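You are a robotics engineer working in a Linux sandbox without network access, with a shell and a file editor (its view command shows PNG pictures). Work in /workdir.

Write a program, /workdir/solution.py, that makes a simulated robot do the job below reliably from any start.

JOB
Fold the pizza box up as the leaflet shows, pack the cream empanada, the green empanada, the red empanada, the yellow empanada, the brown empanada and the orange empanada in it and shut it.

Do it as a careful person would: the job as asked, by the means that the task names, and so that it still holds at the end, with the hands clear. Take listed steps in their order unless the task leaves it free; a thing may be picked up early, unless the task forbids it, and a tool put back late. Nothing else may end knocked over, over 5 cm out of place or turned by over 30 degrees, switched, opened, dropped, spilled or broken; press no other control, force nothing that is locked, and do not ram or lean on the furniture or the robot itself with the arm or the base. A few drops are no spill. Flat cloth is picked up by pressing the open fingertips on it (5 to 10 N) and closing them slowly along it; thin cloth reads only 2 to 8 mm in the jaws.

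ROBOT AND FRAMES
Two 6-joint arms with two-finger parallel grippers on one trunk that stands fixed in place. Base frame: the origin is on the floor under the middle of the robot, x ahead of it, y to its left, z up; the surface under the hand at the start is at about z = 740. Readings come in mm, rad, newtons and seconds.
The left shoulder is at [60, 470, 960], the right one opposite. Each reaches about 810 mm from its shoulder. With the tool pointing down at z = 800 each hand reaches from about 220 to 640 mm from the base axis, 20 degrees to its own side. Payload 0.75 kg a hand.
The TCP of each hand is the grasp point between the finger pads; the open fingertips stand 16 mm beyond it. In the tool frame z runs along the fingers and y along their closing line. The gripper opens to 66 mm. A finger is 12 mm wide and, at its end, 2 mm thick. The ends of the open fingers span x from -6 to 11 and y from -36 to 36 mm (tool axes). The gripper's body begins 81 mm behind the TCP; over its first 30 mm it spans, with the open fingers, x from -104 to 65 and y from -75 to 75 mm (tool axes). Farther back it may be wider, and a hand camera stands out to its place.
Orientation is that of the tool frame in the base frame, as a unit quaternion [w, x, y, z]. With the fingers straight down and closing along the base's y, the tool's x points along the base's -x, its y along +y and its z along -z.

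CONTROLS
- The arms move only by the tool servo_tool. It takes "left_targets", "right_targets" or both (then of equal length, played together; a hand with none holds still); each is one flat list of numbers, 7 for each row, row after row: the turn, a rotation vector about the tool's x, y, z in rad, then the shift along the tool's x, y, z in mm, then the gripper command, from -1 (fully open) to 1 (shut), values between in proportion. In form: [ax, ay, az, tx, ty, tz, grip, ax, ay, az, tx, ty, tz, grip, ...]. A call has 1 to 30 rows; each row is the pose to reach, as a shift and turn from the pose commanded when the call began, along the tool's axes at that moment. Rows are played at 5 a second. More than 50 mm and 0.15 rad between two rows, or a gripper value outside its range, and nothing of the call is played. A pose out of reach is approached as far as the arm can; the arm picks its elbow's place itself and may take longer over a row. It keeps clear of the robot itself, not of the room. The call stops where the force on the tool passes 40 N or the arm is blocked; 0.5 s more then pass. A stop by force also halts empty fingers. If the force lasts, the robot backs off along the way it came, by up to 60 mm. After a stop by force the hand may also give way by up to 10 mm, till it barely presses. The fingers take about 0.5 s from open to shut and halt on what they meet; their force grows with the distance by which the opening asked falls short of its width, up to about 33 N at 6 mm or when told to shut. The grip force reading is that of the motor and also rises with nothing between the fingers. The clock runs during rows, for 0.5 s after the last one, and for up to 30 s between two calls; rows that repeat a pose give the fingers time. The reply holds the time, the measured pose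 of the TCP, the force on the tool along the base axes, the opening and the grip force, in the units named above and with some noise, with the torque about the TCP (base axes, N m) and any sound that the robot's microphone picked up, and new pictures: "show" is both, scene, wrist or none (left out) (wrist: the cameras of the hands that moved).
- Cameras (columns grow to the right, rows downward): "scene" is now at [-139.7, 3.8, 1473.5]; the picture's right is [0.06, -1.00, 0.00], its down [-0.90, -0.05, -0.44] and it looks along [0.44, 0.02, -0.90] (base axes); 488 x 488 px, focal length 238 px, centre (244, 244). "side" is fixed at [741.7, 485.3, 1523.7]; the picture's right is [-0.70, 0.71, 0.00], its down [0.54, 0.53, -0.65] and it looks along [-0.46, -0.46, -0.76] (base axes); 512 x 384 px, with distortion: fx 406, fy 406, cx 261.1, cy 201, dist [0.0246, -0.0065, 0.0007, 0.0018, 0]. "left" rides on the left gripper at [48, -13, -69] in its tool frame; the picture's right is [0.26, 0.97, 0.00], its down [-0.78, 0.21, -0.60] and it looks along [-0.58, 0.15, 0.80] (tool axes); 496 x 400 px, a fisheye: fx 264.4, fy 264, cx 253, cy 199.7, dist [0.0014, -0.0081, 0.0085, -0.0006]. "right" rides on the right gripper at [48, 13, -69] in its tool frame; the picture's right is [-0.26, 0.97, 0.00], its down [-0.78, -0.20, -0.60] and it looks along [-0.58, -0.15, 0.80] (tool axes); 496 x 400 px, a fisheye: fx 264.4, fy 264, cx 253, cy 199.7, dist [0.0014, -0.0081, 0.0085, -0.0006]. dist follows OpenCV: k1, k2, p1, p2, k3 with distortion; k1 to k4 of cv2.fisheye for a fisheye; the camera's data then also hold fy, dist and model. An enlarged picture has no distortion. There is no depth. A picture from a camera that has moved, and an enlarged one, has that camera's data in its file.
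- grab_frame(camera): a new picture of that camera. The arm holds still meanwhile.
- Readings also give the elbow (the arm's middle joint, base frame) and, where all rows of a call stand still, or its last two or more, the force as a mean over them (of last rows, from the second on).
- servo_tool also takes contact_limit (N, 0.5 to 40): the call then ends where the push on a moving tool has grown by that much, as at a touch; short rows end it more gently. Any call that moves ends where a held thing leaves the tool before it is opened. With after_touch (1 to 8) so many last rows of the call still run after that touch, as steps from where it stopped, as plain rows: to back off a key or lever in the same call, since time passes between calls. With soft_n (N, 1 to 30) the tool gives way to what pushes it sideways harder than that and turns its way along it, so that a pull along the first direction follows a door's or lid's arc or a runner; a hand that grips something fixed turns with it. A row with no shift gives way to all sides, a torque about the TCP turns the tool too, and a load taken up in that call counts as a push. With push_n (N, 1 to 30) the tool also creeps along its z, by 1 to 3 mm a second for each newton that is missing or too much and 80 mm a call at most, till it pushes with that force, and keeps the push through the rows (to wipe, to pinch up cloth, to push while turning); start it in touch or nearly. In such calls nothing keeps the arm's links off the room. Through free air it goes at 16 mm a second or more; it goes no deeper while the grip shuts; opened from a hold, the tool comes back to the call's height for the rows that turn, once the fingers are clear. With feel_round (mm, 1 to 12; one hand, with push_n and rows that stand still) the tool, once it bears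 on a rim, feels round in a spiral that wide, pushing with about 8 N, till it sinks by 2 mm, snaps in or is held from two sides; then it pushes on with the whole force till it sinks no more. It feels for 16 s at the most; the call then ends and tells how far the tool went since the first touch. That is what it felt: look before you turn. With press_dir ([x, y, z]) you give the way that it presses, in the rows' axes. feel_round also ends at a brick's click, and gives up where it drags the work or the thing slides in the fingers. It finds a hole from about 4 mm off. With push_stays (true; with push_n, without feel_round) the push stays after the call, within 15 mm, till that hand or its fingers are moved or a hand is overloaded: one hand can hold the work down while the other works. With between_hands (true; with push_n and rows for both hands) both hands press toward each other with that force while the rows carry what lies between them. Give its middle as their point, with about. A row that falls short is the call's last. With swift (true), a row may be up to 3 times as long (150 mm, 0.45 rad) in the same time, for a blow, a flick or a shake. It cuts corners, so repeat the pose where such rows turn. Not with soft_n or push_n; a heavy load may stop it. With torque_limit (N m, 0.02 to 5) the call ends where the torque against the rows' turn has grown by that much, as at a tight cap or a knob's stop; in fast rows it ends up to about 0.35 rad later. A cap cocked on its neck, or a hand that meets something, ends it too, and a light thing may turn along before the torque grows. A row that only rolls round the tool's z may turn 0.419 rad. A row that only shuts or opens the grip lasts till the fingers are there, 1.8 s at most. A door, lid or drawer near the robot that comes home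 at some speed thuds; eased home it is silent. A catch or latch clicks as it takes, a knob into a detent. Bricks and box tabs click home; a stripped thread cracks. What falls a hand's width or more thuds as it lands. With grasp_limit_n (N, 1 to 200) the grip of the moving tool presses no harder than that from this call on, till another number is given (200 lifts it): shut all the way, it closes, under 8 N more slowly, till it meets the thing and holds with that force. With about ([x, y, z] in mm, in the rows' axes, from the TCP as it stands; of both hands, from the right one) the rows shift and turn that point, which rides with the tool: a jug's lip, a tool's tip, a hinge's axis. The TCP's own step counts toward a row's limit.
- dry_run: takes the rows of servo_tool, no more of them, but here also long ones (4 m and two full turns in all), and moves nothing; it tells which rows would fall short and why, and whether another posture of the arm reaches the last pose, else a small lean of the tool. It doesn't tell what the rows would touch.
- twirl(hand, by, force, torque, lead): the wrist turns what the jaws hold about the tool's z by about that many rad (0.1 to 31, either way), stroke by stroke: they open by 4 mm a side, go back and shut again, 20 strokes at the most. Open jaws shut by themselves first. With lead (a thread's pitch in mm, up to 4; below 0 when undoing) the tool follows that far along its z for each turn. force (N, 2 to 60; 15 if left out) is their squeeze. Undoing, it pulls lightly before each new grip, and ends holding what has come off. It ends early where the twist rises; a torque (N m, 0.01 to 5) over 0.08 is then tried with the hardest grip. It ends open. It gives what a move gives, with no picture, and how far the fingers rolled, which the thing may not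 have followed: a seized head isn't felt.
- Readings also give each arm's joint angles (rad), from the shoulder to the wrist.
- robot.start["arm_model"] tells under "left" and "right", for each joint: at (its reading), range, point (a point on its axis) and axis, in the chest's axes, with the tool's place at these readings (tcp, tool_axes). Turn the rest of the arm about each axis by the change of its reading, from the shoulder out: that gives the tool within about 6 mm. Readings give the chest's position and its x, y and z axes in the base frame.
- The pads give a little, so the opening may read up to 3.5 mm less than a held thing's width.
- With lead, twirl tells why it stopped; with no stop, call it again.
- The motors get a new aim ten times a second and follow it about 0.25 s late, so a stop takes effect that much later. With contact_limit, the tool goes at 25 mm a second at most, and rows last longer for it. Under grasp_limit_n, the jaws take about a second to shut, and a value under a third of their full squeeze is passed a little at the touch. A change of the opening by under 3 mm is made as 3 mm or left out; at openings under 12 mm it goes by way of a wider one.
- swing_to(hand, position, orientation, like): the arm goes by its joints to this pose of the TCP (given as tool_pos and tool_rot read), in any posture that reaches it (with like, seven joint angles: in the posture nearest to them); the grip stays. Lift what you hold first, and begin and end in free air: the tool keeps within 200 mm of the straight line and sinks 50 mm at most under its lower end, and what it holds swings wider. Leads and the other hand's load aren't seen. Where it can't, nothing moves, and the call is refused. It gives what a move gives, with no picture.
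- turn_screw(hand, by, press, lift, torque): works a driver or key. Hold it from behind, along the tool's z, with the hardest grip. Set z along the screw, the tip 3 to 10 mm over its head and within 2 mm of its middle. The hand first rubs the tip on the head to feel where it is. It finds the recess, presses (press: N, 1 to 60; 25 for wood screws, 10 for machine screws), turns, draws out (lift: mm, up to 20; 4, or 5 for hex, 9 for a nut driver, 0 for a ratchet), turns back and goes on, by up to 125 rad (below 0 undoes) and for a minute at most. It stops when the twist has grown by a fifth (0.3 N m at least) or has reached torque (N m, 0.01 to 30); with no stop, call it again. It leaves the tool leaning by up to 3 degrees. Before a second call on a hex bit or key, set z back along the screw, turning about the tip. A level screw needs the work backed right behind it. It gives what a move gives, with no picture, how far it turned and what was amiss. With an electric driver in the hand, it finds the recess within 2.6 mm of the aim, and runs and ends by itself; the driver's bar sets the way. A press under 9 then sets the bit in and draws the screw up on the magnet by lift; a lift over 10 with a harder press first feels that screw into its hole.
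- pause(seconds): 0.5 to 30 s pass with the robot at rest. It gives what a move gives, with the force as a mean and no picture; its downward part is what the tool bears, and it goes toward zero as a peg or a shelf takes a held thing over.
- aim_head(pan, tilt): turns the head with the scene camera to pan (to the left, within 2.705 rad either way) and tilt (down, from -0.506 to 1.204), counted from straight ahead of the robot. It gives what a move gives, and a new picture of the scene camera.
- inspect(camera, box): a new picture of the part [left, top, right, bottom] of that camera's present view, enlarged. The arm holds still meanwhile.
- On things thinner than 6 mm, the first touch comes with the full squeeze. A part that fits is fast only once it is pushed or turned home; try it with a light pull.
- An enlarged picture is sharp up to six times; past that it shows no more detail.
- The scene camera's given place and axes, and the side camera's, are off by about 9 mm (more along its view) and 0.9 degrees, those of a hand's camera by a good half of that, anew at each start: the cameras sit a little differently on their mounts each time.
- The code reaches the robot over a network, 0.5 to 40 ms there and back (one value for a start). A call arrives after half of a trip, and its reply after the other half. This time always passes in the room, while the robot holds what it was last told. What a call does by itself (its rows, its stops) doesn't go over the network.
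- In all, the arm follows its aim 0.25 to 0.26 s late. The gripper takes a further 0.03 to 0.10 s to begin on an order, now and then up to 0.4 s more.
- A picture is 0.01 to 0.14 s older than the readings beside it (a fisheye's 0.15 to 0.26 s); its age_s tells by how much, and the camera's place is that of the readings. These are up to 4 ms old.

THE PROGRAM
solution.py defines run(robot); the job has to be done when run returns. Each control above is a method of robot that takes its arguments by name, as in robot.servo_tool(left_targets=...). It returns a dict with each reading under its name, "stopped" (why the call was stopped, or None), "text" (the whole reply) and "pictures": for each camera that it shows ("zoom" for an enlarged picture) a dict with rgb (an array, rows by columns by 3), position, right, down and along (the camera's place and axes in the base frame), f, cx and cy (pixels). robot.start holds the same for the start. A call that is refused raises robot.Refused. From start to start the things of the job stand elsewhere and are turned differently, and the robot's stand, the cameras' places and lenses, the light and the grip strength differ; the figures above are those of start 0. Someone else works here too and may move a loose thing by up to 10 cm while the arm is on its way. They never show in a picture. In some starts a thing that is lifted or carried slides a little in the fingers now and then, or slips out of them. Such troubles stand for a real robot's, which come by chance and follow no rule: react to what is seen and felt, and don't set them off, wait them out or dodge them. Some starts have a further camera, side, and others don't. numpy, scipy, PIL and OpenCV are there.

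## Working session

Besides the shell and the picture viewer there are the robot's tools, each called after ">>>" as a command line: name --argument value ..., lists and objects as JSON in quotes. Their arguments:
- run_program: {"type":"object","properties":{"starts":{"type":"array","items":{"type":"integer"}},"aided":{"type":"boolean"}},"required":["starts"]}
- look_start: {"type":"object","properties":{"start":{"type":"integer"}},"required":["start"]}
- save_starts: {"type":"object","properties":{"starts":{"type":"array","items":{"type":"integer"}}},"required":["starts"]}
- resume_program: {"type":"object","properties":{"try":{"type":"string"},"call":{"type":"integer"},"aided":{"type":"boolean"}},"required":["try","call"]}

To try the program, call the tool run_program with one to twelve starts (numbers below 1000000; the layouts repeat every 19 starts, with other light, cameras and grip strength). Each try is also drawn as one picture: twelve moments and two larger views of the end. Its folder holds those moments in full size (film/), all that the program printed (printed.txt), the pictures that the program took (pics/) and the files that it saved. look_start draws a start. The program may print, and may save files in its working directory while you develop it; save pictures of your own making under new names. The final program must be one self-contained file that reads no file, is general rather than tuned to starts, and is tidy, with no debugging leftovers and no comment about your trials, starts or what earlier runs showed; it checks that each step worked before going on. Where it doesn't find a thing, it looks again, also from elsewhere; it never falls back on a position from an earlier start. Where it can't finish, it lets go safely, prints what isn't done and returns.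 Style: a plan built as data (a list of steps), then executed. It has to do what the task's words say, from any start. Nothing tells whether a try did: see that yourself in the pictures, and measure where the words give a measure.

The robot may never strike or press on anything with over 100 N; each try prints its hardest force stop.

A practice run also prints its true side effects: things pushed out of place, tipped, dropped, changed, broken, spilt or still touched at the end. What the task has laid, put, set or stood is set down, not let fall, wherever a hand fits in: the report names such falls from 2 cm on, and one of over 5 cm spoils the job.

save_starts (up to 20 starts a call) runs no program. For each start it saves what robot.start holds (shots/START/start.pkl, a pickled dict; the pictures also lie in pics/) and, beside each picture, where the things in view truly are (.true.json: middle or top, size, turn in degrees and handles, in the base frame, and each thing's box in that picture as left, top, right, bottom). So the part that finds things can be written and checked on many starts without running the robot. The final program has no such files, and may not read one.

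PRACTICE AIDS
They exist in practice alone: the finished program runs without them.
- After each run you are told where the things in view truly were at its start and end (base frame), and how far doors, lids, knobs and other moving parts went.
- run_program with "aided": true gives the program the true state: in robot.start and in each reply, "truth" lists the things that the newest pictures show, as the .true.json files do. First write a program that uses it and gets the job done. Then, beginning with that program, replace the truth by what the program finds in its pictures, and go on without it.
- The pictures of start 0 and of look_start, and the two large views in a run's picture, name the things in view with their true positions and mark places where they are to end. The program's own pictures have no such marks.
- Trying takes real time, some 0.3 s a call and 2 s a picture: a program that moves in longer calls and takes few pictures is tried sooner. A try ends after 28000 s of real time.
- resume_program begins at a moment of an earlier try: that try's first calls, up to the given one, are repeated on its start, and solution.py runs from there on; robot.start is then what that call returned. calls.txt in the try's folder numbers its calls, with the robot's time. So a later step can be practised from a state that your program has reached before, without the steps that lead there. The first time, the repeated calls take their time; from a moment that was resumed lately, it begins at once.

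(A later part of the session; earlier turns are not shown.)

```bash
cd /workdir; cat src/c_box.py; cat dev/hooks.py; cat dev/t7.py; cat dev/mk.sh
```

```text
# ---------------------------------------------------------------- the box as it is known

class Box:
    """Where the blank lies and how its creases stand."""

    def __init__(self, rig, site):
        self.rig, self.site, self.angles = rig, site, {}
        self.tilts, self.twists = {}, {}

    def site_for(self, arm):
        return Site(self.site.origin, self.site.axes, self.tilts.get(arm.name, np.eye(3)))

    def look(self, arm, spread, loose=None, reaches=(24, 7, 3)):
        """Fits the blank to a new picture of this hand's camera; tells whether it matched."""
        view, site, tip = arm.view(), self.site_for(arm), arm.now().tip()
        fit = fit_blank(view, tip + site.tilt @ (site.origin - tip), site.tilt @ site.axes, self.angles, tip,
                        vec(*spread), loose or {}, reaches)
        if fit is None or fit['match'].mean() < .33:
            return False
        twist = self.twists.setdefault(arm.name, bearing(site.axes.T @ fit['B'][:, 0]))
        axes = rz(bearing(fit['B'][:, 0]) - twist)
        self.tilts[arm.name], self.angles = fit['B'] @ axes.T, fit['angles']
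        self.site = Site(tip - axes @ ((tip - fit['c']) @ fit['B']), axes, self.tilts[arm.name])
        return True

    def sight(self, arm, at, R, loose=None, swing=None):
        """Finds the blank from high above a place on it, with the tool turned as it will work there."""
        for back, high in ((50, 170), (100, 210), (0, 130)):
            pose = self.site_for(arm).pose(vec(*at, high) + R[:, 0] * (1, 1, 0) * back, R, OPEN)
            if swing is not None:
                arm.swing(pose, swing)
                swing = None
            arm.go(pose, free=True)
            if self.look(arm, (10, 10, 5, 2.5, 2.5, 3), loose):
                return
        raise Stuck('the box is not to be seen where it was')

    def drag(self, arm, at, to):
        """Presses on the card at one of its points and slides that point to a place on the table."""
        R = rz(bearing(self.site.world(vec(*at, 0)) - arm.points[0]) - bearing(self.site.axes[:, 0])) @ DOWN
        self.sight(arm, at, R, swing=arm.ease([self.site.pose(vec(*at, 150), R, OPEN)])[1])
        site, start = self.site, vec(*at, 0)
        end = site.local(to) * (1, 1, 0)
        pull = unit(end - start) * 5 - Z * 12
        arm.go(site.pose(start + Z * 10, R, 20), free=True)
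        arm.go(site.pose(start, R, 20), *(site.pose(p, R, 20, force=pull) for p in (start, end)),
               site.pose(end, R, 20, force=-2 * Z), site.pose(end + Z * 70, R, 20), step=12, free=True)
        lever, shift = start - vec(0, -90, 0), end - start
        axes = site.axes @ rz(np.degrees(np.cross(lever, shift)[2] / (lever @ lever + 250 ** 2)))
        self.site = Site(site.world(end) - axes @ start, axes, site.tilt)
        self.sight(arm, at, R)

    def slide_to(self, x, y, yaw=0, near=12):
        """Drags the blank by its two ends in turn till it lies at this place."""
        arm, goal = self.rig.right, Site(vec(x, y, TABLE + CARD), rz(yaw))
        for _ in range(10):
            turned = wrap(bearing(self.site.axes[:, 0]) - yaw)
            if norm((self.site.origin - goal.origin)[:2]) < near and abs(turned) < 3.5:
                return
            choices = []
            for at in [vec(u, v, 0) for u in (-45, 0, 45) for v in (65, 0, -70, -200, -250, -300)]:
                ends = [site.world(at) for site in (self.site, goal)]
                if all(p[0] > 270 and norm((p - arm.points[0])[:2]) < 570 for p in ends):
                    lever, shift = self.site.axes @ (at - vec(0, -90, 0)), (ends[1] - ends[0]) * (1, 1, 0)
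                    left = turned + np.degrees(np.cross(lever, shift)[2] / (lever @ lever + 250 ** 2))
                    off = norm((ends[1] - rz(yaw + left) @ at - goal.origin)[:2])
                    choices.append((abs(left) + off / 60 + abs(at[0]) / 200, tuple(at[:2]), ends[1]))
            if not choices:
                break
            self.drag(arm, *min(choices, key=lambda choice: choice[0])[1:])
        raise Stuck('the blank could not be slid into reach')


# ---------------------------------------------------------------- raising a flap that lies on the table

# name: place on the crease, way out, width
FLAPS = {'far side': ((101.4, 0), 0, 47.6), 'near side': ((-101.4, 0), 180, 47.6), 'far wing': ((97, -270), 0, 40),
         'near wing': ((-97, -270), 180, 40), 'flap': ((0, -358), -90, 40), 'top': ((0, 154.7), 90, 52.6),
         'front': ((0, 106.6), 90, 48)}


class Flap:
    """Folds with one hand: one fingertip holds the card down inside the crease, the other works on the flap's edge."""

    def __init__(self, box, name):
        self.box, self.arm, self.name = box, box.rig.right, name
        self.place, self.way, self.width = FLAPS[name]
        self.site, self.drift, choices = box.site_for(self.arm).sub((*self.place, 0), self.way), None, []
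        for self.inner in (1, -1):
            for self.cant in (9, -9, 20, -20):
                ease, posture = self.arm.ease([self.pose(0, lean, 46) for lean in range(-3, 47, 7)])
                choices.append((min(ease, .35) + .01 * ease - .003 * abs(self.cant), self.inner, self.cant, posture))
        ease, self.inner, self.cant, self.posture = max(choices, key=lambda choice: choice[0])
        if ease < -.1:
            raise Stuck(f'the {name} is out of reach')

    def attitude(self, lean):
        """The tool is canted and skewed a little so that the lowest corner of the outer finger leads."""
        return ry(-lean) @ rz(-9 * np.sign(self.cant)) @ rx(self.cant) @ rz(90 * self.inner) @ DOWN

    def pose(self, inside, lean, w, press=0, pull=0, moment=0, jaw=None, z=0):
        return self.site.pose((-inside, 0, z + 5 * abs(sind(self.cant))), self.attitude(lean), w, self.inner,
                              (-pull, 0, -press), (0, -moment, 0), jaw)

    def sight(self, doubt):
        loose = {name: doubt for name in ((self.name, 'inner') if self.name == 'top' else (self.name,))}
        self.box.sight(self.arm, self.place, rz(self.way) @ self.attitude(0), loose, self.posture)
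        self.site, self.posture = self.box.site.sub((*self.place, 0), self.way), None
        return sum(self.box.angles[name] for name in loose)

    def hover(self, inside, z):
        self.arm.go(self.pose(inside, 0, OPEN, z=z), free=True, grasp_limit_n=200)
        self.box.look(self.arm, (4, 4, 4, 1, 1, .7), reaches=(12, 5, 3))
        self.site = self.box.site.sub((*self.place, 0), self.way)

    def settle(self, pose):
        """Takes the place where the inner fingertip has come to rest as the place that this pose meant."""
        shift = self.arm.now().tip(self.inner) - pose.tip(self.inner)
        self.site.origin, self.arm.goal = self.site.origin + shift, pose.moved(shift)

    def land(self, inside, lean):
        self.arm.go(self.pose(inside, lean, OPEN, z=7), free=True)
        self.arm.stick = .5
        for z in range(0, -18, -3):
            self.arm.go(self.pose(inside, lean, OPEN, 13, z=z), step=5)
            if self.arm.force()[2] > 8:
                break
        self.settle(self.pose(inside, lean, OPEN, 13))

    def rehearse(self, inside):
        """Rolls the hand upright on its pressed inner fingertip: how the reading drifts per degree of that roll."""
        self.land(inside, 24)
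        leans, places = (21, 14, 7, 2), []
        for lean in leans:
            self.arm.go(self.pose(inside, lean, OPEN, 22), turn_step=3.5, rows=2)
            places.append(self.arm.now().tip(self.inner))
            self.settle(self.arm.goal)
        self.drift = np.polyfit(leans, places, 1)[0]

    def stroke(self, angle):
        """Pinches the flap's edge and rolls the hand inward, so that the edge is carried up on the pad."""
        arm, n = self.arm, self.width
        rise = n * sind(angle)
        inside = np.sqrt(59 ** 2 - rise ** 2) - n * cosd(angle)
        level = -np.degrees((CARD - .5) / (n + inside))
        def span(roll): return inside * cosd(roll) + np.sqrt(max(n * n - (rise + inside * sind(roll)) ** 2, 1)) - 2 * sind(roll)
        self.hover(inside, 25 + rise)
        if self.drift is None:
            self.rehearse(inside)
            self.site.origin = self.site.origin + self.drift * (level - 2)
        else:
            self.land(inside, 0)
        arm.go(self.pose(inside, level, OPEN, 14), self.pose(inside, level + .3, span(0) + 4, 24, 3), rows=2)
        arm.go(self.pose(inside, level + .3, span(0) - 1, 24, 4, jaw=span(0) - 3), rows=3)
        arm.goal = self.pose(inside, level + .3, arm.now().w, 24, 4, jaw=span(0) - 3)
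        base = self.site.origin + (arm.now().tip(self.inner) - arm.goal.tip(self.inner)) * (1, 1, 0)
        first = slack = asked = arm.now().w - span(0)
        press, pull, done = 24, 4, .3
        self.log = 'd%.0f w%.1f g%.0f' % (inside, first, arm.grip())

        def rolled(roll):
            self.site.origin = base + self.drift * roll
            return self.pose(inside, level + roll, span(roll) + slack, press, pull, min(.6, roll / 20), span(roll) + asked - squeeze)
        stages = (((3, 7), (6.5, 7), (9, 11), (13, 11), (18, 11), (24, 9), (30, 7), (36, 6), (42, 5)) if angle < 8 else
                  ((4, 6), (10, 7), (17, 7), (24, 6), (30, 5), (36, 5), (42, 5)))
        for roll, squeeze in stages:
            force = (arm.force() - arm.rub() + arm.rub(rolled(done), rolled(roll))) @ self.site.axes
            press += np.clip(30 - force[2], -8, 8 if done < 5 else 3)
            pull += np.clip(10 - force[0], -5, 4 if done < 5 else 2)
            stopped = arm.go(*map(rolled, np.linspace(done + .3, roll, 5 if roll == 9 else 3)), jaw_step=70)
            slack = arm.now().w - span(roll)
            self.log += ' |%.0f w%.0f g%.0f F%.0f,%.0f' % (roll, slack - first, arm.grip(), *(arm.force() @ self.site.axes)[::2])
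            if stopped or slack < first - 14 or (arm.grip() < 3 and roll < 20):
                break
            if arm.grip() < (18 if squeeze > 9 else 6 if roll < 20 else 0):
                asked = min(asked, slack)
            done = roll
        self.let_go(inside, level + roll)
        return max(angle, .6 * (angle + done) - 8)

    def flatten(self, angle, end):
        """Closes the jaws over a flap that stands high enough to slide up the pad, and leans in to press it flat."""
        arm, n = self.arm, self.width
        inside = min(44, 60 - n * cosd(angle))
        self.hover(inside, 12 + n * sind(angle))
        self.land(inside, 0)
        base, way, drift = self.site.origin, [], np.zeros(3) if self.drift is None else self.drift
        for fold in np.linspace(angle, end, 21):
            lean = np.clip((fold - 65) * .8, 0, 40)
            self.site.origin = base + drift * lean
            on_edge = n * sind(fold - lean) > inside * sind(lean) and fold - lean < 90
            w = inside * cosd(lean) + n * cosd(fold - lean) if on_edge else 0
            w = min(max(w, inside * sind(fold) / sind(fold - lean) * (fold - lean > 45)), OPEN)
            way.append(self.pose(inside, lean, w - 3 * (fold < 80), 22, 8))
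        self.log = 'flatten d%.0f' % inside
        for part in (way[:7], way[7:14], way[14:]):
            stopped = arm.go(*part)
            self.log += ' |w%.0f/%.0f g%.0f F%.0f,%.0f' % (arm.now().w, arm.goal.w, arm.grip(), *(arm.force() @ self.site.axes)[::2])
            if stopped:
                break
        self.let_go(inside, lean)
        return max(angle, min(.53 * end, 45 + inside))

    def let_go(self, inside, lean):
        arm = self.arm
        self.settle(self.pose(inside, lean, arm.now().w, 11, jaw=arm.goal.jaw))
        arm.stick, top = 1, self.width + 15
        arm.go(self.pose(inside, lean, min(OPEN, arm.now().w + 15), 11), self.pose(inside, lean * .4, OPEN, 8),
               self.pose(inside, 0, OPEN, z=3), self.pose(inside, 0, OPEN, z=top), jaw_step=7, turn_step=7, free=True)

    def fold(self, wanted, end):
        """Works the crease till the flap stays at the wanted angle or more."""
        angle = self.sight(1)
        for _ in range(8):
            if angle > wanted:
                return
            expected = self.stroke(max(angle, 0)) if angle < 24 else self.flatten(angle, end)
            for name in ('top', 'inner') if self.name == 'top' else (self.name,):
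                self.box.angles[name] = expected / (2 if self.name == 'top' else 1)
            angle = self.sight(9)
            print('   ', self.name, self.log, '=> exp %.0f seen %.0f true %s' % (expected, angle, self.box.rig.true(self.name)))
        raise Stuck(f'the {self.name} does not stay up')


# ---------------------------------------------------------------- turning an ear in

class Ear:
    """One fingertip holds the floor down beside the side wall; the other sweeps the ear round its upright crease."""

    def __init__(self, box, name):
        self.box, self.arm, self.name = box, box.rig.right, name
        self.mirror = vec(1 if 'far' in name else -1, 1 if 'front' in name else -1, 1)
        self.anchor, self.site, choices = vec(88, 72, 0), box.site_for(self.arm), []
        for self.inner in (1, -1):
            ease, posture = self.arm.ease([self.pose(to) for to in self.sweep(148)[::3]])
            facing = self.attitude(vec(131, 121, 0), 10)[:, 0] @ (self.mirror * X)
            choices.append((min(ease, .3) + .1 * facing, self.inner, posture))
        _, self.inner, self.posture = max(choices, key=lambda choice: choice[0])

    def sweep(self, end):
        """Places of the outer fingertip, from outside the straight ear to where it has turned the ear by end."""
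        way = [vec(131, 121, 0), vec(119, 128, 0), vec(106, 133, 0)]
        for fold in np.linspace(20, end, 12):
            out = rz(fold) @ vec(np.interp(fold, (20, 90, 150), (12, 2, 6)), np.interp(fold, (20, 90, 150), (30, 28, 30)), 0)
            way.append(vec(101.4, 103.1, 0) + out)
        return way

    def attitude(self, to, lean):
        return rz(bearing((to - self.anchor) * self.mirror)) @ ry(-lean) @ rz(90 * self.inner) @ DOWN

    def pose(self, to, press=0, z=0):
        span = norm(to - self.anchor)
        lean = np.clip(np.degrees(np.arctan2(10, span)), 0, 17)
        return self.site.pose(self.anchor * self.mirror + Z * z, self.attitude(to, lean), min(OPEN, span / cosd(lean)), self.inner, (0, 0, -press))

    def sight(self, doubt):
        side = self.name.split()[0] + ' side'
        R = rz(90 * self.mirror[1]) @ rz(90 * self.inner) @ DOWN
        self.box.sight(self.arm, (vec(70, 90, 0) * self.mirror)[:2], R, {self.name: doubt, side: 4}, self.posture)
        self.site, self.posture = self.box.site, None
        return self.box.angles[self.name]

    def fold(self, wanted, end=148):
        arm, angle = self.arm, self.sight(2)
        for _ in range(3):
            if angle > wanted:
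                return
            way = self.sweep(end)
            arm.go(self.pose(way[0], z=70), self.pose(way[0], z=7), free=True, grasp_limit_n=200)
            arm.go(self.pose(way[0], 10), self.pose(way[0], 20), step=5)
            shift = arm.now().tip(self.inner) - arm.goal.tip(self.inner)
            self.site, arm.goal = Site(self.site.origin + shift, self.site.axes, self.site.tilt), arm.goal.moved(shift)
            log = 'land %s' % (shift @ self.site.axes)
            for part in (way[1:5], way[5:10], way[10:]):
                arm.go(*[self.pose(to, 20) for to in part], jaw_step=4, turn_step=4, show='wrist')
                log += ' |%s,%s w%.0f/%.0f g%.0f F%s' % (self.box.rig.true(self.name), self.box.rig.true(self.name.split()[0] + ' side'), arm.now().w, arm.goal.w, arm.grip(), np.round(arm.force() @ self.site.axes))
            back = way[-1:2:-2]
            arm.go(*[self.pose(to, 14) for to in back], self.pose(back[-1], z=4), self.pose(back[-1], z=80), jaw_step=8, free=True)
            self.box.angles[self.name] = .52 * end
            angle = self.sight(10)
            print('   ', self.name, log, '=> seen %.0f true %s' % (angle, self.box.rig.true(self.name)))
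        raise Stuck(f'the {self.name} does not stay in')


# ---- development hooks
import pickle, os, time
np.set_printoptions(precision=1, suppress=True, linewidth=190)
TRUE = {'far side': 'left side', 'near side': 'right side', 'far wing': 'left lid wing', 'near wing': 'right lid wing', 'flap': 'lid flap', 'front': 'front wall', 'top': 'wall top', 'inner': 'inner wall', 'back': 'back wall', 'lid': 'lid',
        'far front ear': 'left front ear', 'near front ear': 'right front ear', 'far back ear': 'left back ear', 'near back ear': 'right back ear'}
_init, _call, _fit = Rig.__init__, Rig.call, fit_blank
def _note(s, r):
    s.n += 1
    if s.n:
        for l in r['text'].split('\n'):
            if not l.startswith(('time:', 'left_', 'right_', 'chest', 'head pan', 'right joints allow', 'left joints allow', 'stops so far', 'a new picture')) and 'right_tool_pos' in r and l.strip(): print(f'  [{s.n}]', l[:130])
    for t in r.get('truth') or []: s.truth[t['name']] = dict(t, n=s.n)
    if r.get('truth'): s.things = r['truth']
    return r
def _rig_init(s, robot):
    global RIG
    if 'arm_model' not in robot.start: robot.start['arm_model'] = pickle.load(open('/workdir/shots/0/start.pkl', 'rb'))['arm_model']
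    RIG = s; s.n = -1; s.truth = {}; s.fits = []; _note(s, robot.start); _init(s, robot)
Rig.__init__ = _rig_init
Rig.call = lambda s, tool, **k: _note(s, _call(s, tool, **k))
def _true(s, name):
    t = s.truth.get('pizza box ' + TRUE[name]); return None if t is None else '%.0f%s' % (t['now'], '' if t['n'] == s.n else "'")
Rig.true = _true
def truesite(s):
    b = s.truth['pizza box']; return Site(vec(*b['centre'][:2], 743), rz(b['yaw'] - 180))
def brief(s):
    b = s.truth.get('pizza box'); out = '' if b is None else '%s %s%s ' % ([int(v) for v in b['centre']], int(b['yaw'] % 360 - 180), '' if b['n'] == s.n else '(old)')
    return out + ' '.join('%s=%s' % (''.join(w[0] for w in k.split()) if ' ' in k else k, s.true(k)) for k in TRUE if s.true(k) and abs(float(s.true(k).strip("'"))) > 2)
def fit_blank(view, *a):
    r = _fit(view, *a); pickle.dump((view.camera, view.p, a, r, RIG.truth), open(f'fit_{RIG.n}.pkl', 'wb'))
    if r is None or r['match'].mean() < .38: print('  [%d] weak fit' % RIG.n, r and (len(r['seen']), round(r['match'].mean(), 2)))
    return r
def _plain(v):
    if isinstance(v, (Pose, Site)): return ('#', type(v).__name__, {k: _plain(x) for k, x in vars(v).items()})
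    if isinstance(v, (list, tuple)): return type(v)(_plain(x) for x in v)
    if isinstance(v, dict): return {k: _plain(x) for k, x in v.items()}
    return v
def _back(v):
    if isinstance(v, tuple) and len(v) == 3 and isinstance(v[0], str) and v[0] == '#':
        o = object.__new__(globals()[v[1]]); vars(o).update(_back(v[2])); return o
    if isinstance(v, (list, tuple)): return type(v)(_back(x) for x in v)
    if isinstance(v, dict): return {k: _back(x) for k, x in v.items()}
    return v
def save(rig, box, tag=''):
    pickle.dump((rig.n, rig.truth, [_plain({k: v for k, v in vars(o).items() if k != 'rig'}) for o in (rig.left, rig.right, box)]), open(f'state_{rig.n}.pkl', 'wb')); print('SAVED', rig.n, tag, brief(rig))
def restore(robot, run, n):
    import glob
    rig = Rig(robot); box = Box(rig, ROOM); rig.n, rig.truth, parts = pickle.load(open(glob.glob(f'/workdir/runs/{run}*/state_{n}.pkl')[0], 'rb'))
    for o, p in zip((rig.left, rig.right, box), parts): vars(o).update(_back(p))
    return rig, box
def scene(rig, pan=-.5, tilt=1.1): rig.call('aim_head', pan=pan, tilt=tilt); return brief(rig)
def zoom(rig, p, size=70, cam='scene'):
    v = View(rig.call('grab_frame', camera=cam)['pictures'][cam]); u = v.pixels(np.array(p, float))
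    rig.call('inspect', camera=cam, box=[int(u[0] - size), int(u[1] - size), int(u[0] + size), int(u[1] + size)])
def begin(robot):
    rig=Rig(robot); box=Box(rig,truesite(rig)); a=rig.right
    for arm in (rig.left,a): arm.mount,q=mount_error(View(robot.start['pictures'][arm.name]),arm.now())
    rig.left.swing(ROOM.pose((330,400,1030),DOWN,66))
    box.sight(a,(0,0),DOWN,swing=a.ease([box.site.pose((0,0,150),DOWN,66)])[1]); print('twist',box.twists,box.site.origin,brief(rig))
    return rig,box
def run(robot):
    rig,box=begin(robot)
    for name,want,end in (('far side',72,143),('near side',72,143),('near front ear',60,148),('far front ear',60,148),('near back ear',55,140),('far back ear',55,140),('top',76,175)):
        t=time.time()
        try:
            box.slide_to(405,-250,near=18); k=(Ear if 'ear' in name.split() else Flap)(box,name); k.fold(want,end)
        except Stuck as e: print('STUCK',e)
        save(rig,box,name+' %.0fs'%(time.time()-t))
#!/bin/sh
cd /workdir; cat src/[a-y]_*.py dev/hooks.py "$@" > solution.py; python3 -m py_compile solution.py
```

```bash
cd /workdir; cat runs/069_start4/printed.txt | cut -c1-330; ls runs/069_start4 | head -30; cat dev/off.py dev/fits.py dev/m.py; ls start0/pics
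```

```text
twist {'right': np.float64(2.8800967257528614)} [ 361.  -202.9  741.3] [359, -200, 741] -1 
    far side d11 w-1.7 g5 |3 w-5 g6 F8,23 |6 w-5 g4 F12,28 |9 w-5 g22 F11,30 |13 w-5 g22 F9,31 |18 w-9 g15 F12,28 |24 w-11 g19 F15,29 |30 w-10 g14 F10,30 |36 w-9 g14 F12,31 |42 w-18 g0 F4,25 => exp 14 seen 13 true 12
    far side d12 w-1.2 g3 |4 w-0 g14 F11,26 |10 w-5 g4 F8,29 |17 w-5 g15 F12,30 |24 w-8 g7 F14,29 |30 w-8 g8 F13,28 |36 w-7 g11 F11,31 |42 w-6 g10 F9,24 => exp 25 seen 15 true 18
    far side d12 w1.3 g10 |4 w-1 g11 F9,26 |10 w-4 g6 F12,30 |17 w-4 g6 F13,28 |24 w-9 g5 F10,28 |30 w-13 g0 F10,31 |36 w-14 g0 F11,29 |42 w-14 g0 F11,24 => exp 26 seen 18 true 20
    far side d12 w-2.2 g8 |4 w-2 g9 F8,22 |10 w-2 g11 F10,31 |17 w-2 g8 F13,30 |24 w-2 g9 F10,30 |30 w-2 g7 F10,31 |36 w-1 g9 F7,34 |42 w-2 g11 F9,26 => exp 28 seen 31 true 34
    far side flatten d19 |w37/37 g0 F9,16 |w29/30 g0 F4,18 |w12/12 g0 F0,24 => exp 64 seen 63 true 66
    far side flatten d38 |w52/53 g0 F8,15 |w40/42 g0 F2,22 |w25/24 g4 F4,19 => exp 76 seen 73 true 76
SAVED 122 far side 224s [312, -203, 742] 10 fs=76
  [174] stopped in row 2 (right hand): the force on the tool passed its limit at 48 N (the readings are from after the stop); the commande
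    near side d11 w-0.6 g5 |3 w-1 g14 F7,23 |6 w-1 g14 F9,26 |9 w-1 g24 F12,33 |13 w-1 g23 F9,32 |18 w-2 g20 F10,30 |24 w-2 g16 F12,31 |30 w-2 g11 F9,32 |36 w-10 g0 F7,26 |42 w-11 g0 F14,36 => exp 17 seen 13 true 11
    near side d12 w-0.6 g6 |4 w-3 g7 F4,25 |10 w-3 g11 F10,32 |17 w-3 g10 F10,29 |24 w-2 g9 F12,33 |30 w-2 g6 F9,30 |36 w-2 g8 F11,29 |42 w-2 g10 F10,31 => exp 25 seen 28 true 26
  [201] stopped in row 4 (right hand): the force on the tool passed its limit at 40 N (the readings are from after the stop); the commande
    near side flatten d18 |w59/59 g0 F-0,3 => exp 63 seen 30 true 27
  [213] stopped in row 6 (right hand): the held thing left the tool; the commanded pose is now the measured one
  [218] weak fit (132, np.float64(0.34))
    near side flatten d19 |w39/37 g7 F7,11 |w36/30 g15 F12,23 |w10/11 g0 F0,13 => exp 64 seen 80 true 60
SAVED 218 near side 166s [433, -279, 742] -5 fs=76 ns=60
    near front ear land [-3.5  1.8 -0.3] |-0,1 w65/63 g0 F[ 2.  4. 13.] |-0,0 w36/38 g0 F[ 3.  6. 10.] |-0,1 w13/12 g0 F[ 3.  7. 10.] => seen 92 true 0
SAVED 249 near front ear 58s [428, -257, 742] -4 fs=76 ns=18
    far front ear land [-2.   0.9 -0.4] |44,82 w65/63 g0 F[ 7.  4. 12.] |105,64 w36/38 g0 F[-8. -5. 21.] |140,58 w11/12 g0 F[-8. -4. 20.] => seen 94 true 74
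SAVED 280 far front ear 62s [416, -247, 742] -1 fs=60 ns=18 ffe=74
    near back ear land [-2.4 -6.3 -1.1] |-1,18 w65/63 g0 F[-3. -2. 19.] |-1,18 w40/40 g0 F[-1. -6. 23.] |-1,18 w14/16 g0 F[ 5. -1. 12.] => seen 84 true -1
SAVED 293 near back ear 29s [411, -245, 742] -1 fs=60 ns=18 ffe=74'
    far back ear land [ 2.7 -1.   0.7] |23,75 w63/63 g0 F[-5. -1. 21.] |95,60 w39/40 g0 F[-4. -0. 21.] |141,52 w16/16 g0 F[-7. -3. 24.] => seen 73 true 73
SAVED 306 far back ear 33s [422, -231, 742] -12 fs=60 ns=19 ffe=73 fbe=73
  [349] weak fit (41, np.float64(0.36))
    top d6 w1.2 g10 |3 w-4 g7 F10,23 |6 w-4 g7 F11,28 |9 w-4 g23 F12,29 |13 w-4 g22 F9,29 |18 w-4 g22 F10,35 |24 w-4 g12 F12,26 |30 w-4 g6 F11,27 |36 w-4 g5 F10,27 |42 w-4 g3 F9,29 => exp 17 seen 13 true 2
  [373] weak fit (45, np.float64(0.34))
    top d7 w1.4 g10 |4 w-0 g14 F14,25 |10 w-2 g11 F11,29 |17 w-2 g10 F12,28 |24 w-2 g8 F11,29 |30 w-2 g7 F9,28 |36 w-3 g4 F9,29 |42 w-3 g2 F9,24 => exp 25 seen 23 true 3
  [391] weak fit (51, np.float64(0.3))
    top d7 w-0.1 g7 |4 w-0 g14 F10,23 |10 w-4 g7 F10,32 |17 w-4 g6 F15,27 |24 w-8 g2 F10,27 |30 w-12 g0 F8,29 |36 w-14 g0 F11,25 |42 w-13 g0 F9,27 => exp 31 seen 27 true 2
  [409] weak fit (47, np.float64(0.31))
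  [418] weak fit (132, np.float64(0.31))
  [421] weak fit (160, np.float64(0.31))
  [424] weak fit (69, np.float64(0.31))
STUCK the box is not to be seen where it was
SAVED 424 top 209s [362, -298, 742] 6 fs=60 ns=19 inner=10 ffe=73 fbe=72
calls.txt
film
film.png
fit_101.pkl
fit_110.pkl
fit_113.pkl
fit_122.pkl
fit_126.pkl
fit_131.pkl
fit_135.pkl
fit_14.pkl
fit_140.pkl
fit_144.pkl
fit_149.pkl
fit_153.pkl
fit_156.pkl
fit_177.pkl
fit_18.pkl
fit_180.pkl
fit_195.pkl
fit_198.pkl
fit_205.pkl
fit_208.pkl
fit_21.pkl
fit_218.pkl
fit_222.pkl
fit_227.pkl
fit_231.pkl
fit_236.pkl
fit_240.pkl
import sys,json,glob,re,pickle,time
for f in ('a_arm','b_see'): exec(open(f'/workdir/src/{f}.py').read())
np.set_printoptions(precision=1, suppress=True, linewidth=170)
from PIL import Image
def q2r(q): return Rotation.from_quat([q[1], q[2], q[3], q[0]]).as_matrix()
def load(f):
    p=json.load(open(f[:-4]+'.json')); p['rgb']=np.array(Image.open(f).convert('RGB')); return p
def overlay(v,r,k=1,tag=''):
    im=cv2.resize(v.rgb,None,fx=k,fy=k,interpolation=cv2.INTER_CUBIC); mid,run,_=folded_pieces(panel_frames(r['angles']))
    for i,q in zip(r['seen'],r['match']):
        a,b=(v.pixels(r['c']+np.array([mid[i]-run[i]*.25,mid[i]+run[i]*.25])@r['B'].T)+.5)*k-.5
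        cv2.line(im,tuple((a*16).astype(int)),tuple((b*16).astype(int)),(0,90,255) if q>.2 else (255,0,0),1,cv2.LINE_AA,4)
    cv2.putText(im,tag,(5,18),0,.55,(255,0,255),1); return im
def montage(ims,cols,f='/workdir/tmp/m.png'):
    h=max(i.shape[0] for i in ims); w=max(i.shape[1] for i in ims); M=np.zeros(((len(ims)+cols-1)//cols*h,cols*w,3),np.uint8)
    for n,i in enumerate(ims): M[n//cols*h:n//cols*h+i.shape[0],n%cols*w:n%cols*w+i.shape[1]]=i
    Image.fromarray(M).save(f)
def things(s):
    seen={}
    for cam in ('scene','right','left','side'):
        try: T=json.load(open(f'/workdir/shots/{s}/pics/000_{cam}.true.json'))
        except: continue
        for t in (T if isinstance(T,list) else T['things']): seen[t['name']+(str(t['centre']) if t['name']=='empanada' else '')]=t
    return seen
def truebox(s):
    t=things(s)['pizza box']; return vec(*t['centre'][:2],743),rz(t['yaw']-180)
def start(s): return pickle.load(open(f'/workdir/shots/{s}/start.pkl','rb'))
exec(open('/workdir/dev/off.py').read())
run=sorted(glob.glob(f'/workdir/runs/{sys.argv[1]}*'))[-1]; ims=[]
for n in sys.argv[2:]:
    cam,p,a,r,T=pickle.load(open(f'{run}/fit_{n}.pkl','rb')); v=View(cam); v.p=p; r=fit_blank(v,*a)
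    ims.append(overlay(v,r,1,n+' %.2f '%r['match'].mean()+' '.join('%.0f'%r['angles'][k] for k in a[5])))
montage(ims,3)
#!/usr/bin/env python3
"""m.py RUN [cols] name name ... -> tmp/m.png montage"""
import sys,glob,os,numpy as np
from PIL import Image,ImageDraw
a=sys.argv[1:]
run=sorted(glob.glob(f'/workdir/runs/{a[0]}*'))[-1] if a[0]!='last' else sorted(glob.glob('/workdir/runs/*'))[-1]
cols=int(a[1]); S=int(a[2]); fs=[]
for n in a[3:]:
    fs+=sorted(glob.glob(f'{run}/pics/{n}*.png')) or sorted(glob.glob(f'{run}/{n}'))
rows=(len(fs)+cols-1)//cols
M=Image.new('RGB',(cols*S,rows*S))
for i,f in enumerate(fs):
    im=Image.open(f).convert('RGB'); k=S/max(im.size); im=im.resize((int(im.width*k),int(im.height*k)),Image.LANCZOS)
    ImageDraw.Draw(im).text((3,3),os.path.basename(f)[:-4],fill=(255,0,255))
    M.paste(im,((i%cols)*S,(i//cols)*S))
M.save('/workdir/tmp/m.png'); print(run,len(fs))
000_left.json
000_left.png
000_right.json
000_right.png
000_scene.json
000_scene.png
000_side.json
000_side.png
```

View /workdir/start0/pics/000_scene.png

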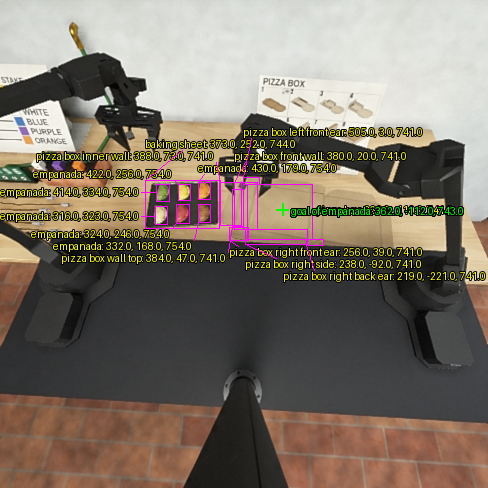

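```bash
cd /workdir; ls tmp | head -50; ls runs | tail -20; ls runs/00[1-3]*/pics | head -30
```

```text
a.png
all0.png
all1.png
avg.npy
b.png
e1.pkl
e1.py
e2.py
e3.py
e4.py
e5.py
e6.py
e7.py
e8.py
e9.py
f2.py
f3.py
f4.py
k1.py
m.png
r_010_zoom.png
r_011_zoom.png
rect.py
top.png
topview.py
vo.py
052_start4
052_start7
053_start3
053_start4
054_start4
055_start4
056_start4
057_start4
058_start4
059_start4
060_start4
061_start4
062_start4
063_start4
064_start4
065_start4
066_start4
067_start13
068_start7
069_start4
runs/002_start18/pics:
000_left.json
000_left.png
000_right.json
000_right.png
000_scene.json
000_scene.png
000_side.json
000_side.png
003_scene.json
003_scene.png
004_zoom.json
004_zoom.png
005_zoom.json
005_zoom.png
006_zoom.json
006_zoom.png
007_zoom.json
007_zoom.png
008_zoom.json
008_zoom.png
009_zoom.json
009_zoom.png
010_zoom.json
010_zoom.png
011_zoom.json
011_zoom.png

runs/003_start18/pics:
000_left.json
```

View /workdir/runs/069_start4/film.png

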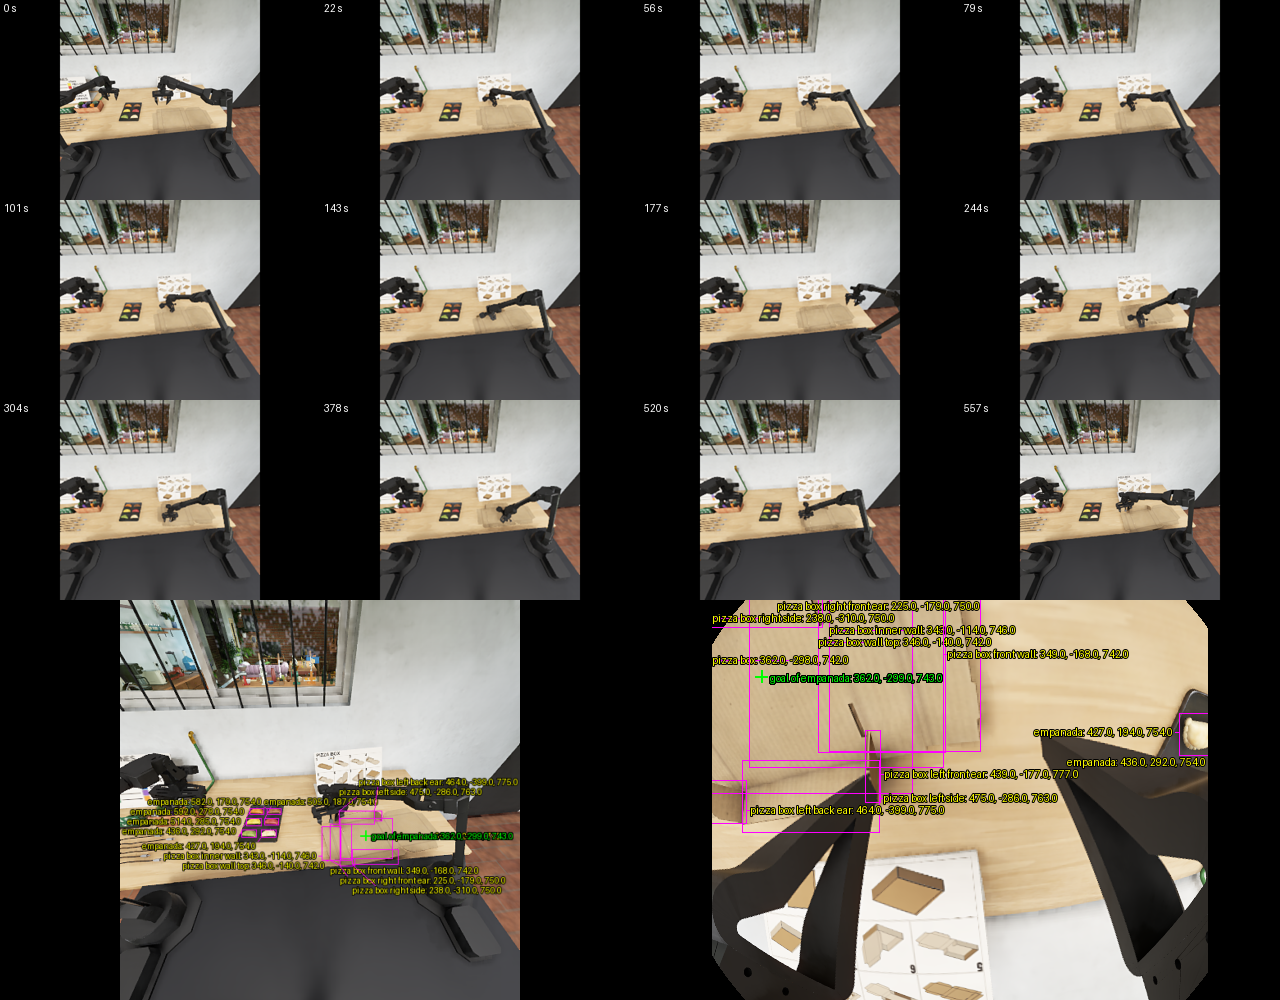

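```bash
cd /workdir; python3 dev/m.py 002 3 480 004_zoom 005_zoom 006_zoom 007_zoom 008_zoom 009_zoom 010_zoom 011_zoom; tail -5 runs/069_start4/calls.txt | cut -c1-200; ls runs/069_start4 | grep -v fit_
```

```text
/workdir/runs/002_start18 8
420 554.5 s pause
421 554.5 s grab_frame
422 556.3 s servo_tool
423 557.4 s pause
424 557.4 s grab_frame
calls.txt
film
film.png
pics
printed.txt
solution.py
state_122.pkl
state_218.pkl
state_249.pkl
state_280.pkl
state_293.pkl
state_306.pkl
state_424.pkl
```

View /workdir/tmp/m.png

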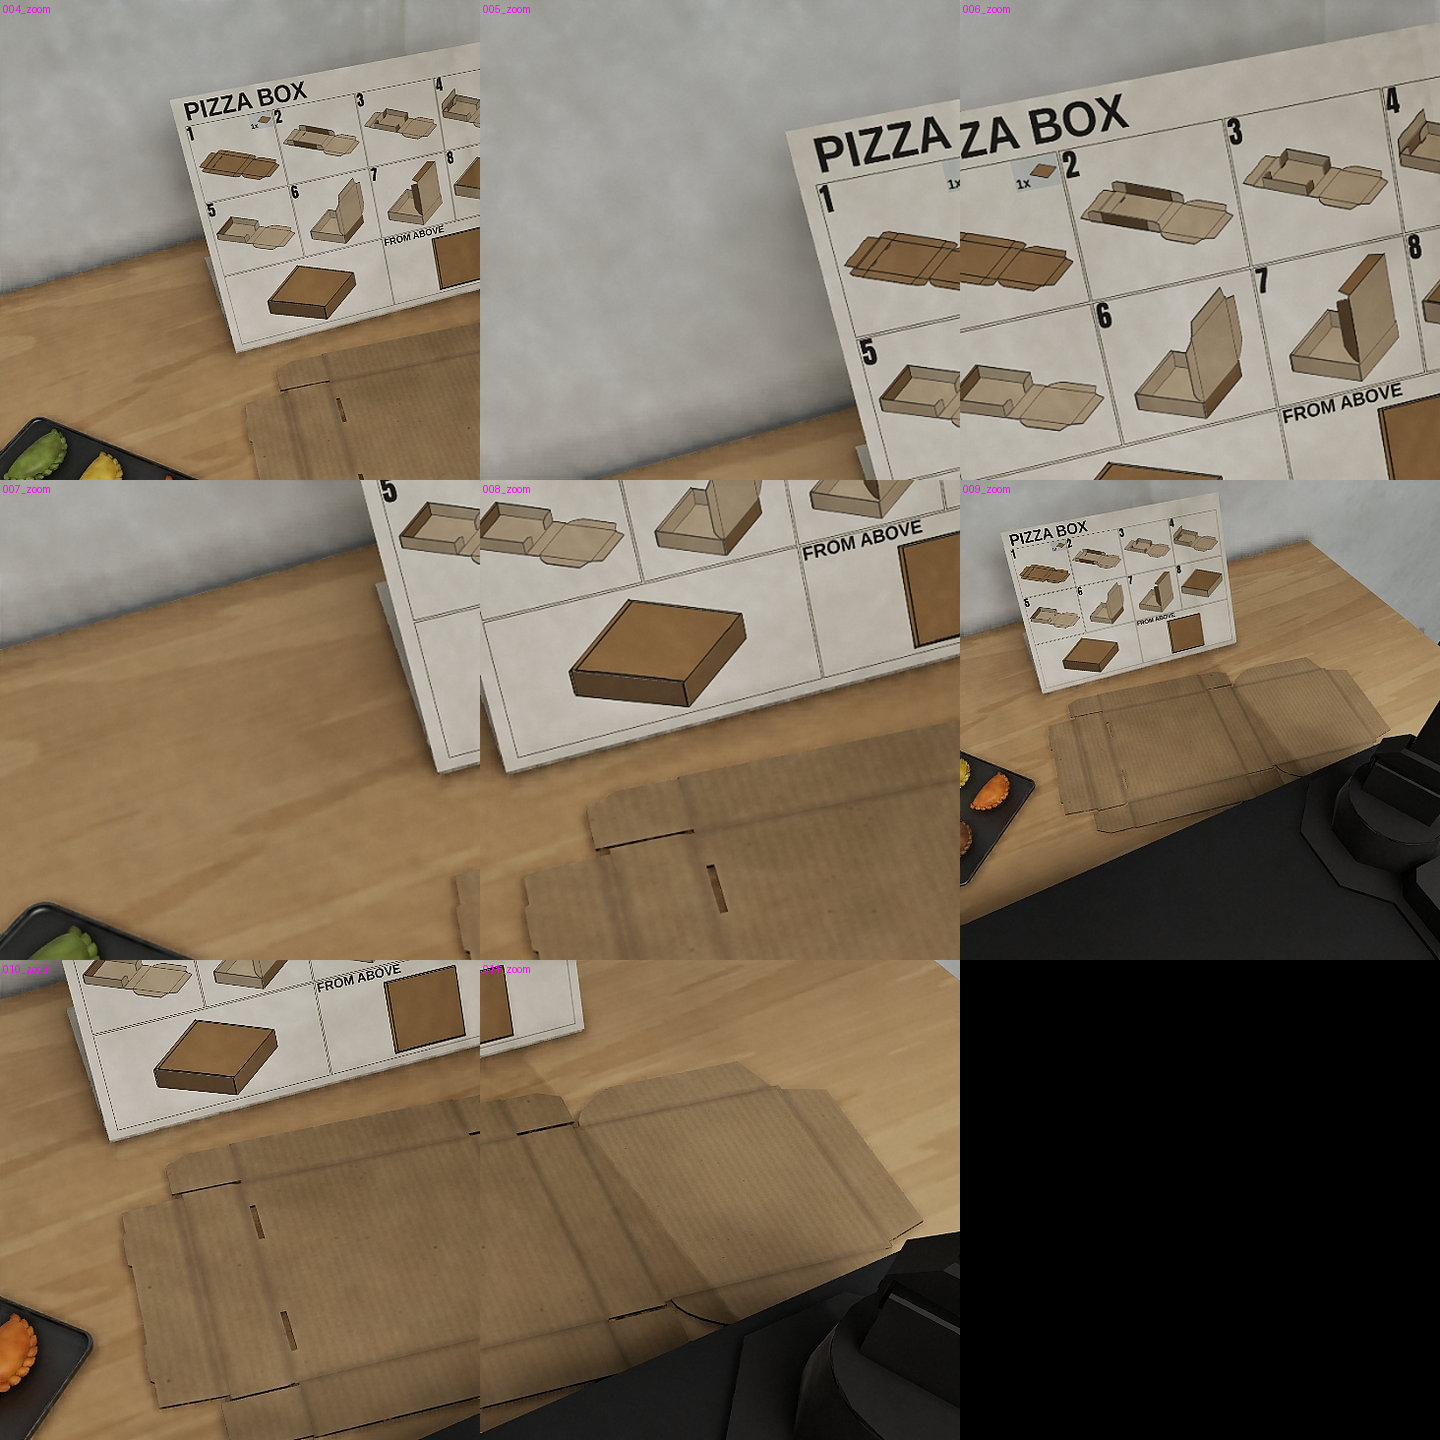

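```bash
cd /workdir; ls runs/069_start4 | grep fit_ | tr '\n' ' '; python3 dev/fits.py 069 122 218 249 280 293 306
```

```text
fit_101.pkl fit_110.pkl fit_113.pkl fit_122.pkl fit_126.pkl fit_131.pkl fit_135.pkl fit_14.pkl fit_140.pkl fit_144.pkl fit_149.pkl fit_153.pkl fit_156.pkl fit_177.pkl fit_18.pkl fit_180.pkl fit_195.pkl fit_198.pkl fit_205.pkl fit_208.pkl fit_21.pkl fit_218.pkl fit_222.pkl fit_227.pkl fit_231.pkl fit_236.pkl fit_240.pkl fit_249.pkl fit_253.pkl fit_258.pkl fit_262.pkl fit_267.pkl fit_271.pkl fit_280.pkl fit_284.pkl fit_293.pkl fit_297.pkl fit_306.pkl fit_310.pkl fit_315.pkl fit_319.pkl fit_324.pkl fit_328.pkl fit_333.pkl fit_337.pkl fit_342.pkl fit_346.pkl fit_349.pkl fit_370.pkl fit_373.pkl fit_388.pkl fit_391.pkl fit_406.pkl fit_409.pkl fit_418.pkl fit_42.pkl fit_421.pkl fit_424.pkl fit_45.pkl fit_5.pkl fit_61.pkl fit_64.pkl fit_79.pkl fit_82.pkl fit_9.pkl fit_98.pkl 
```

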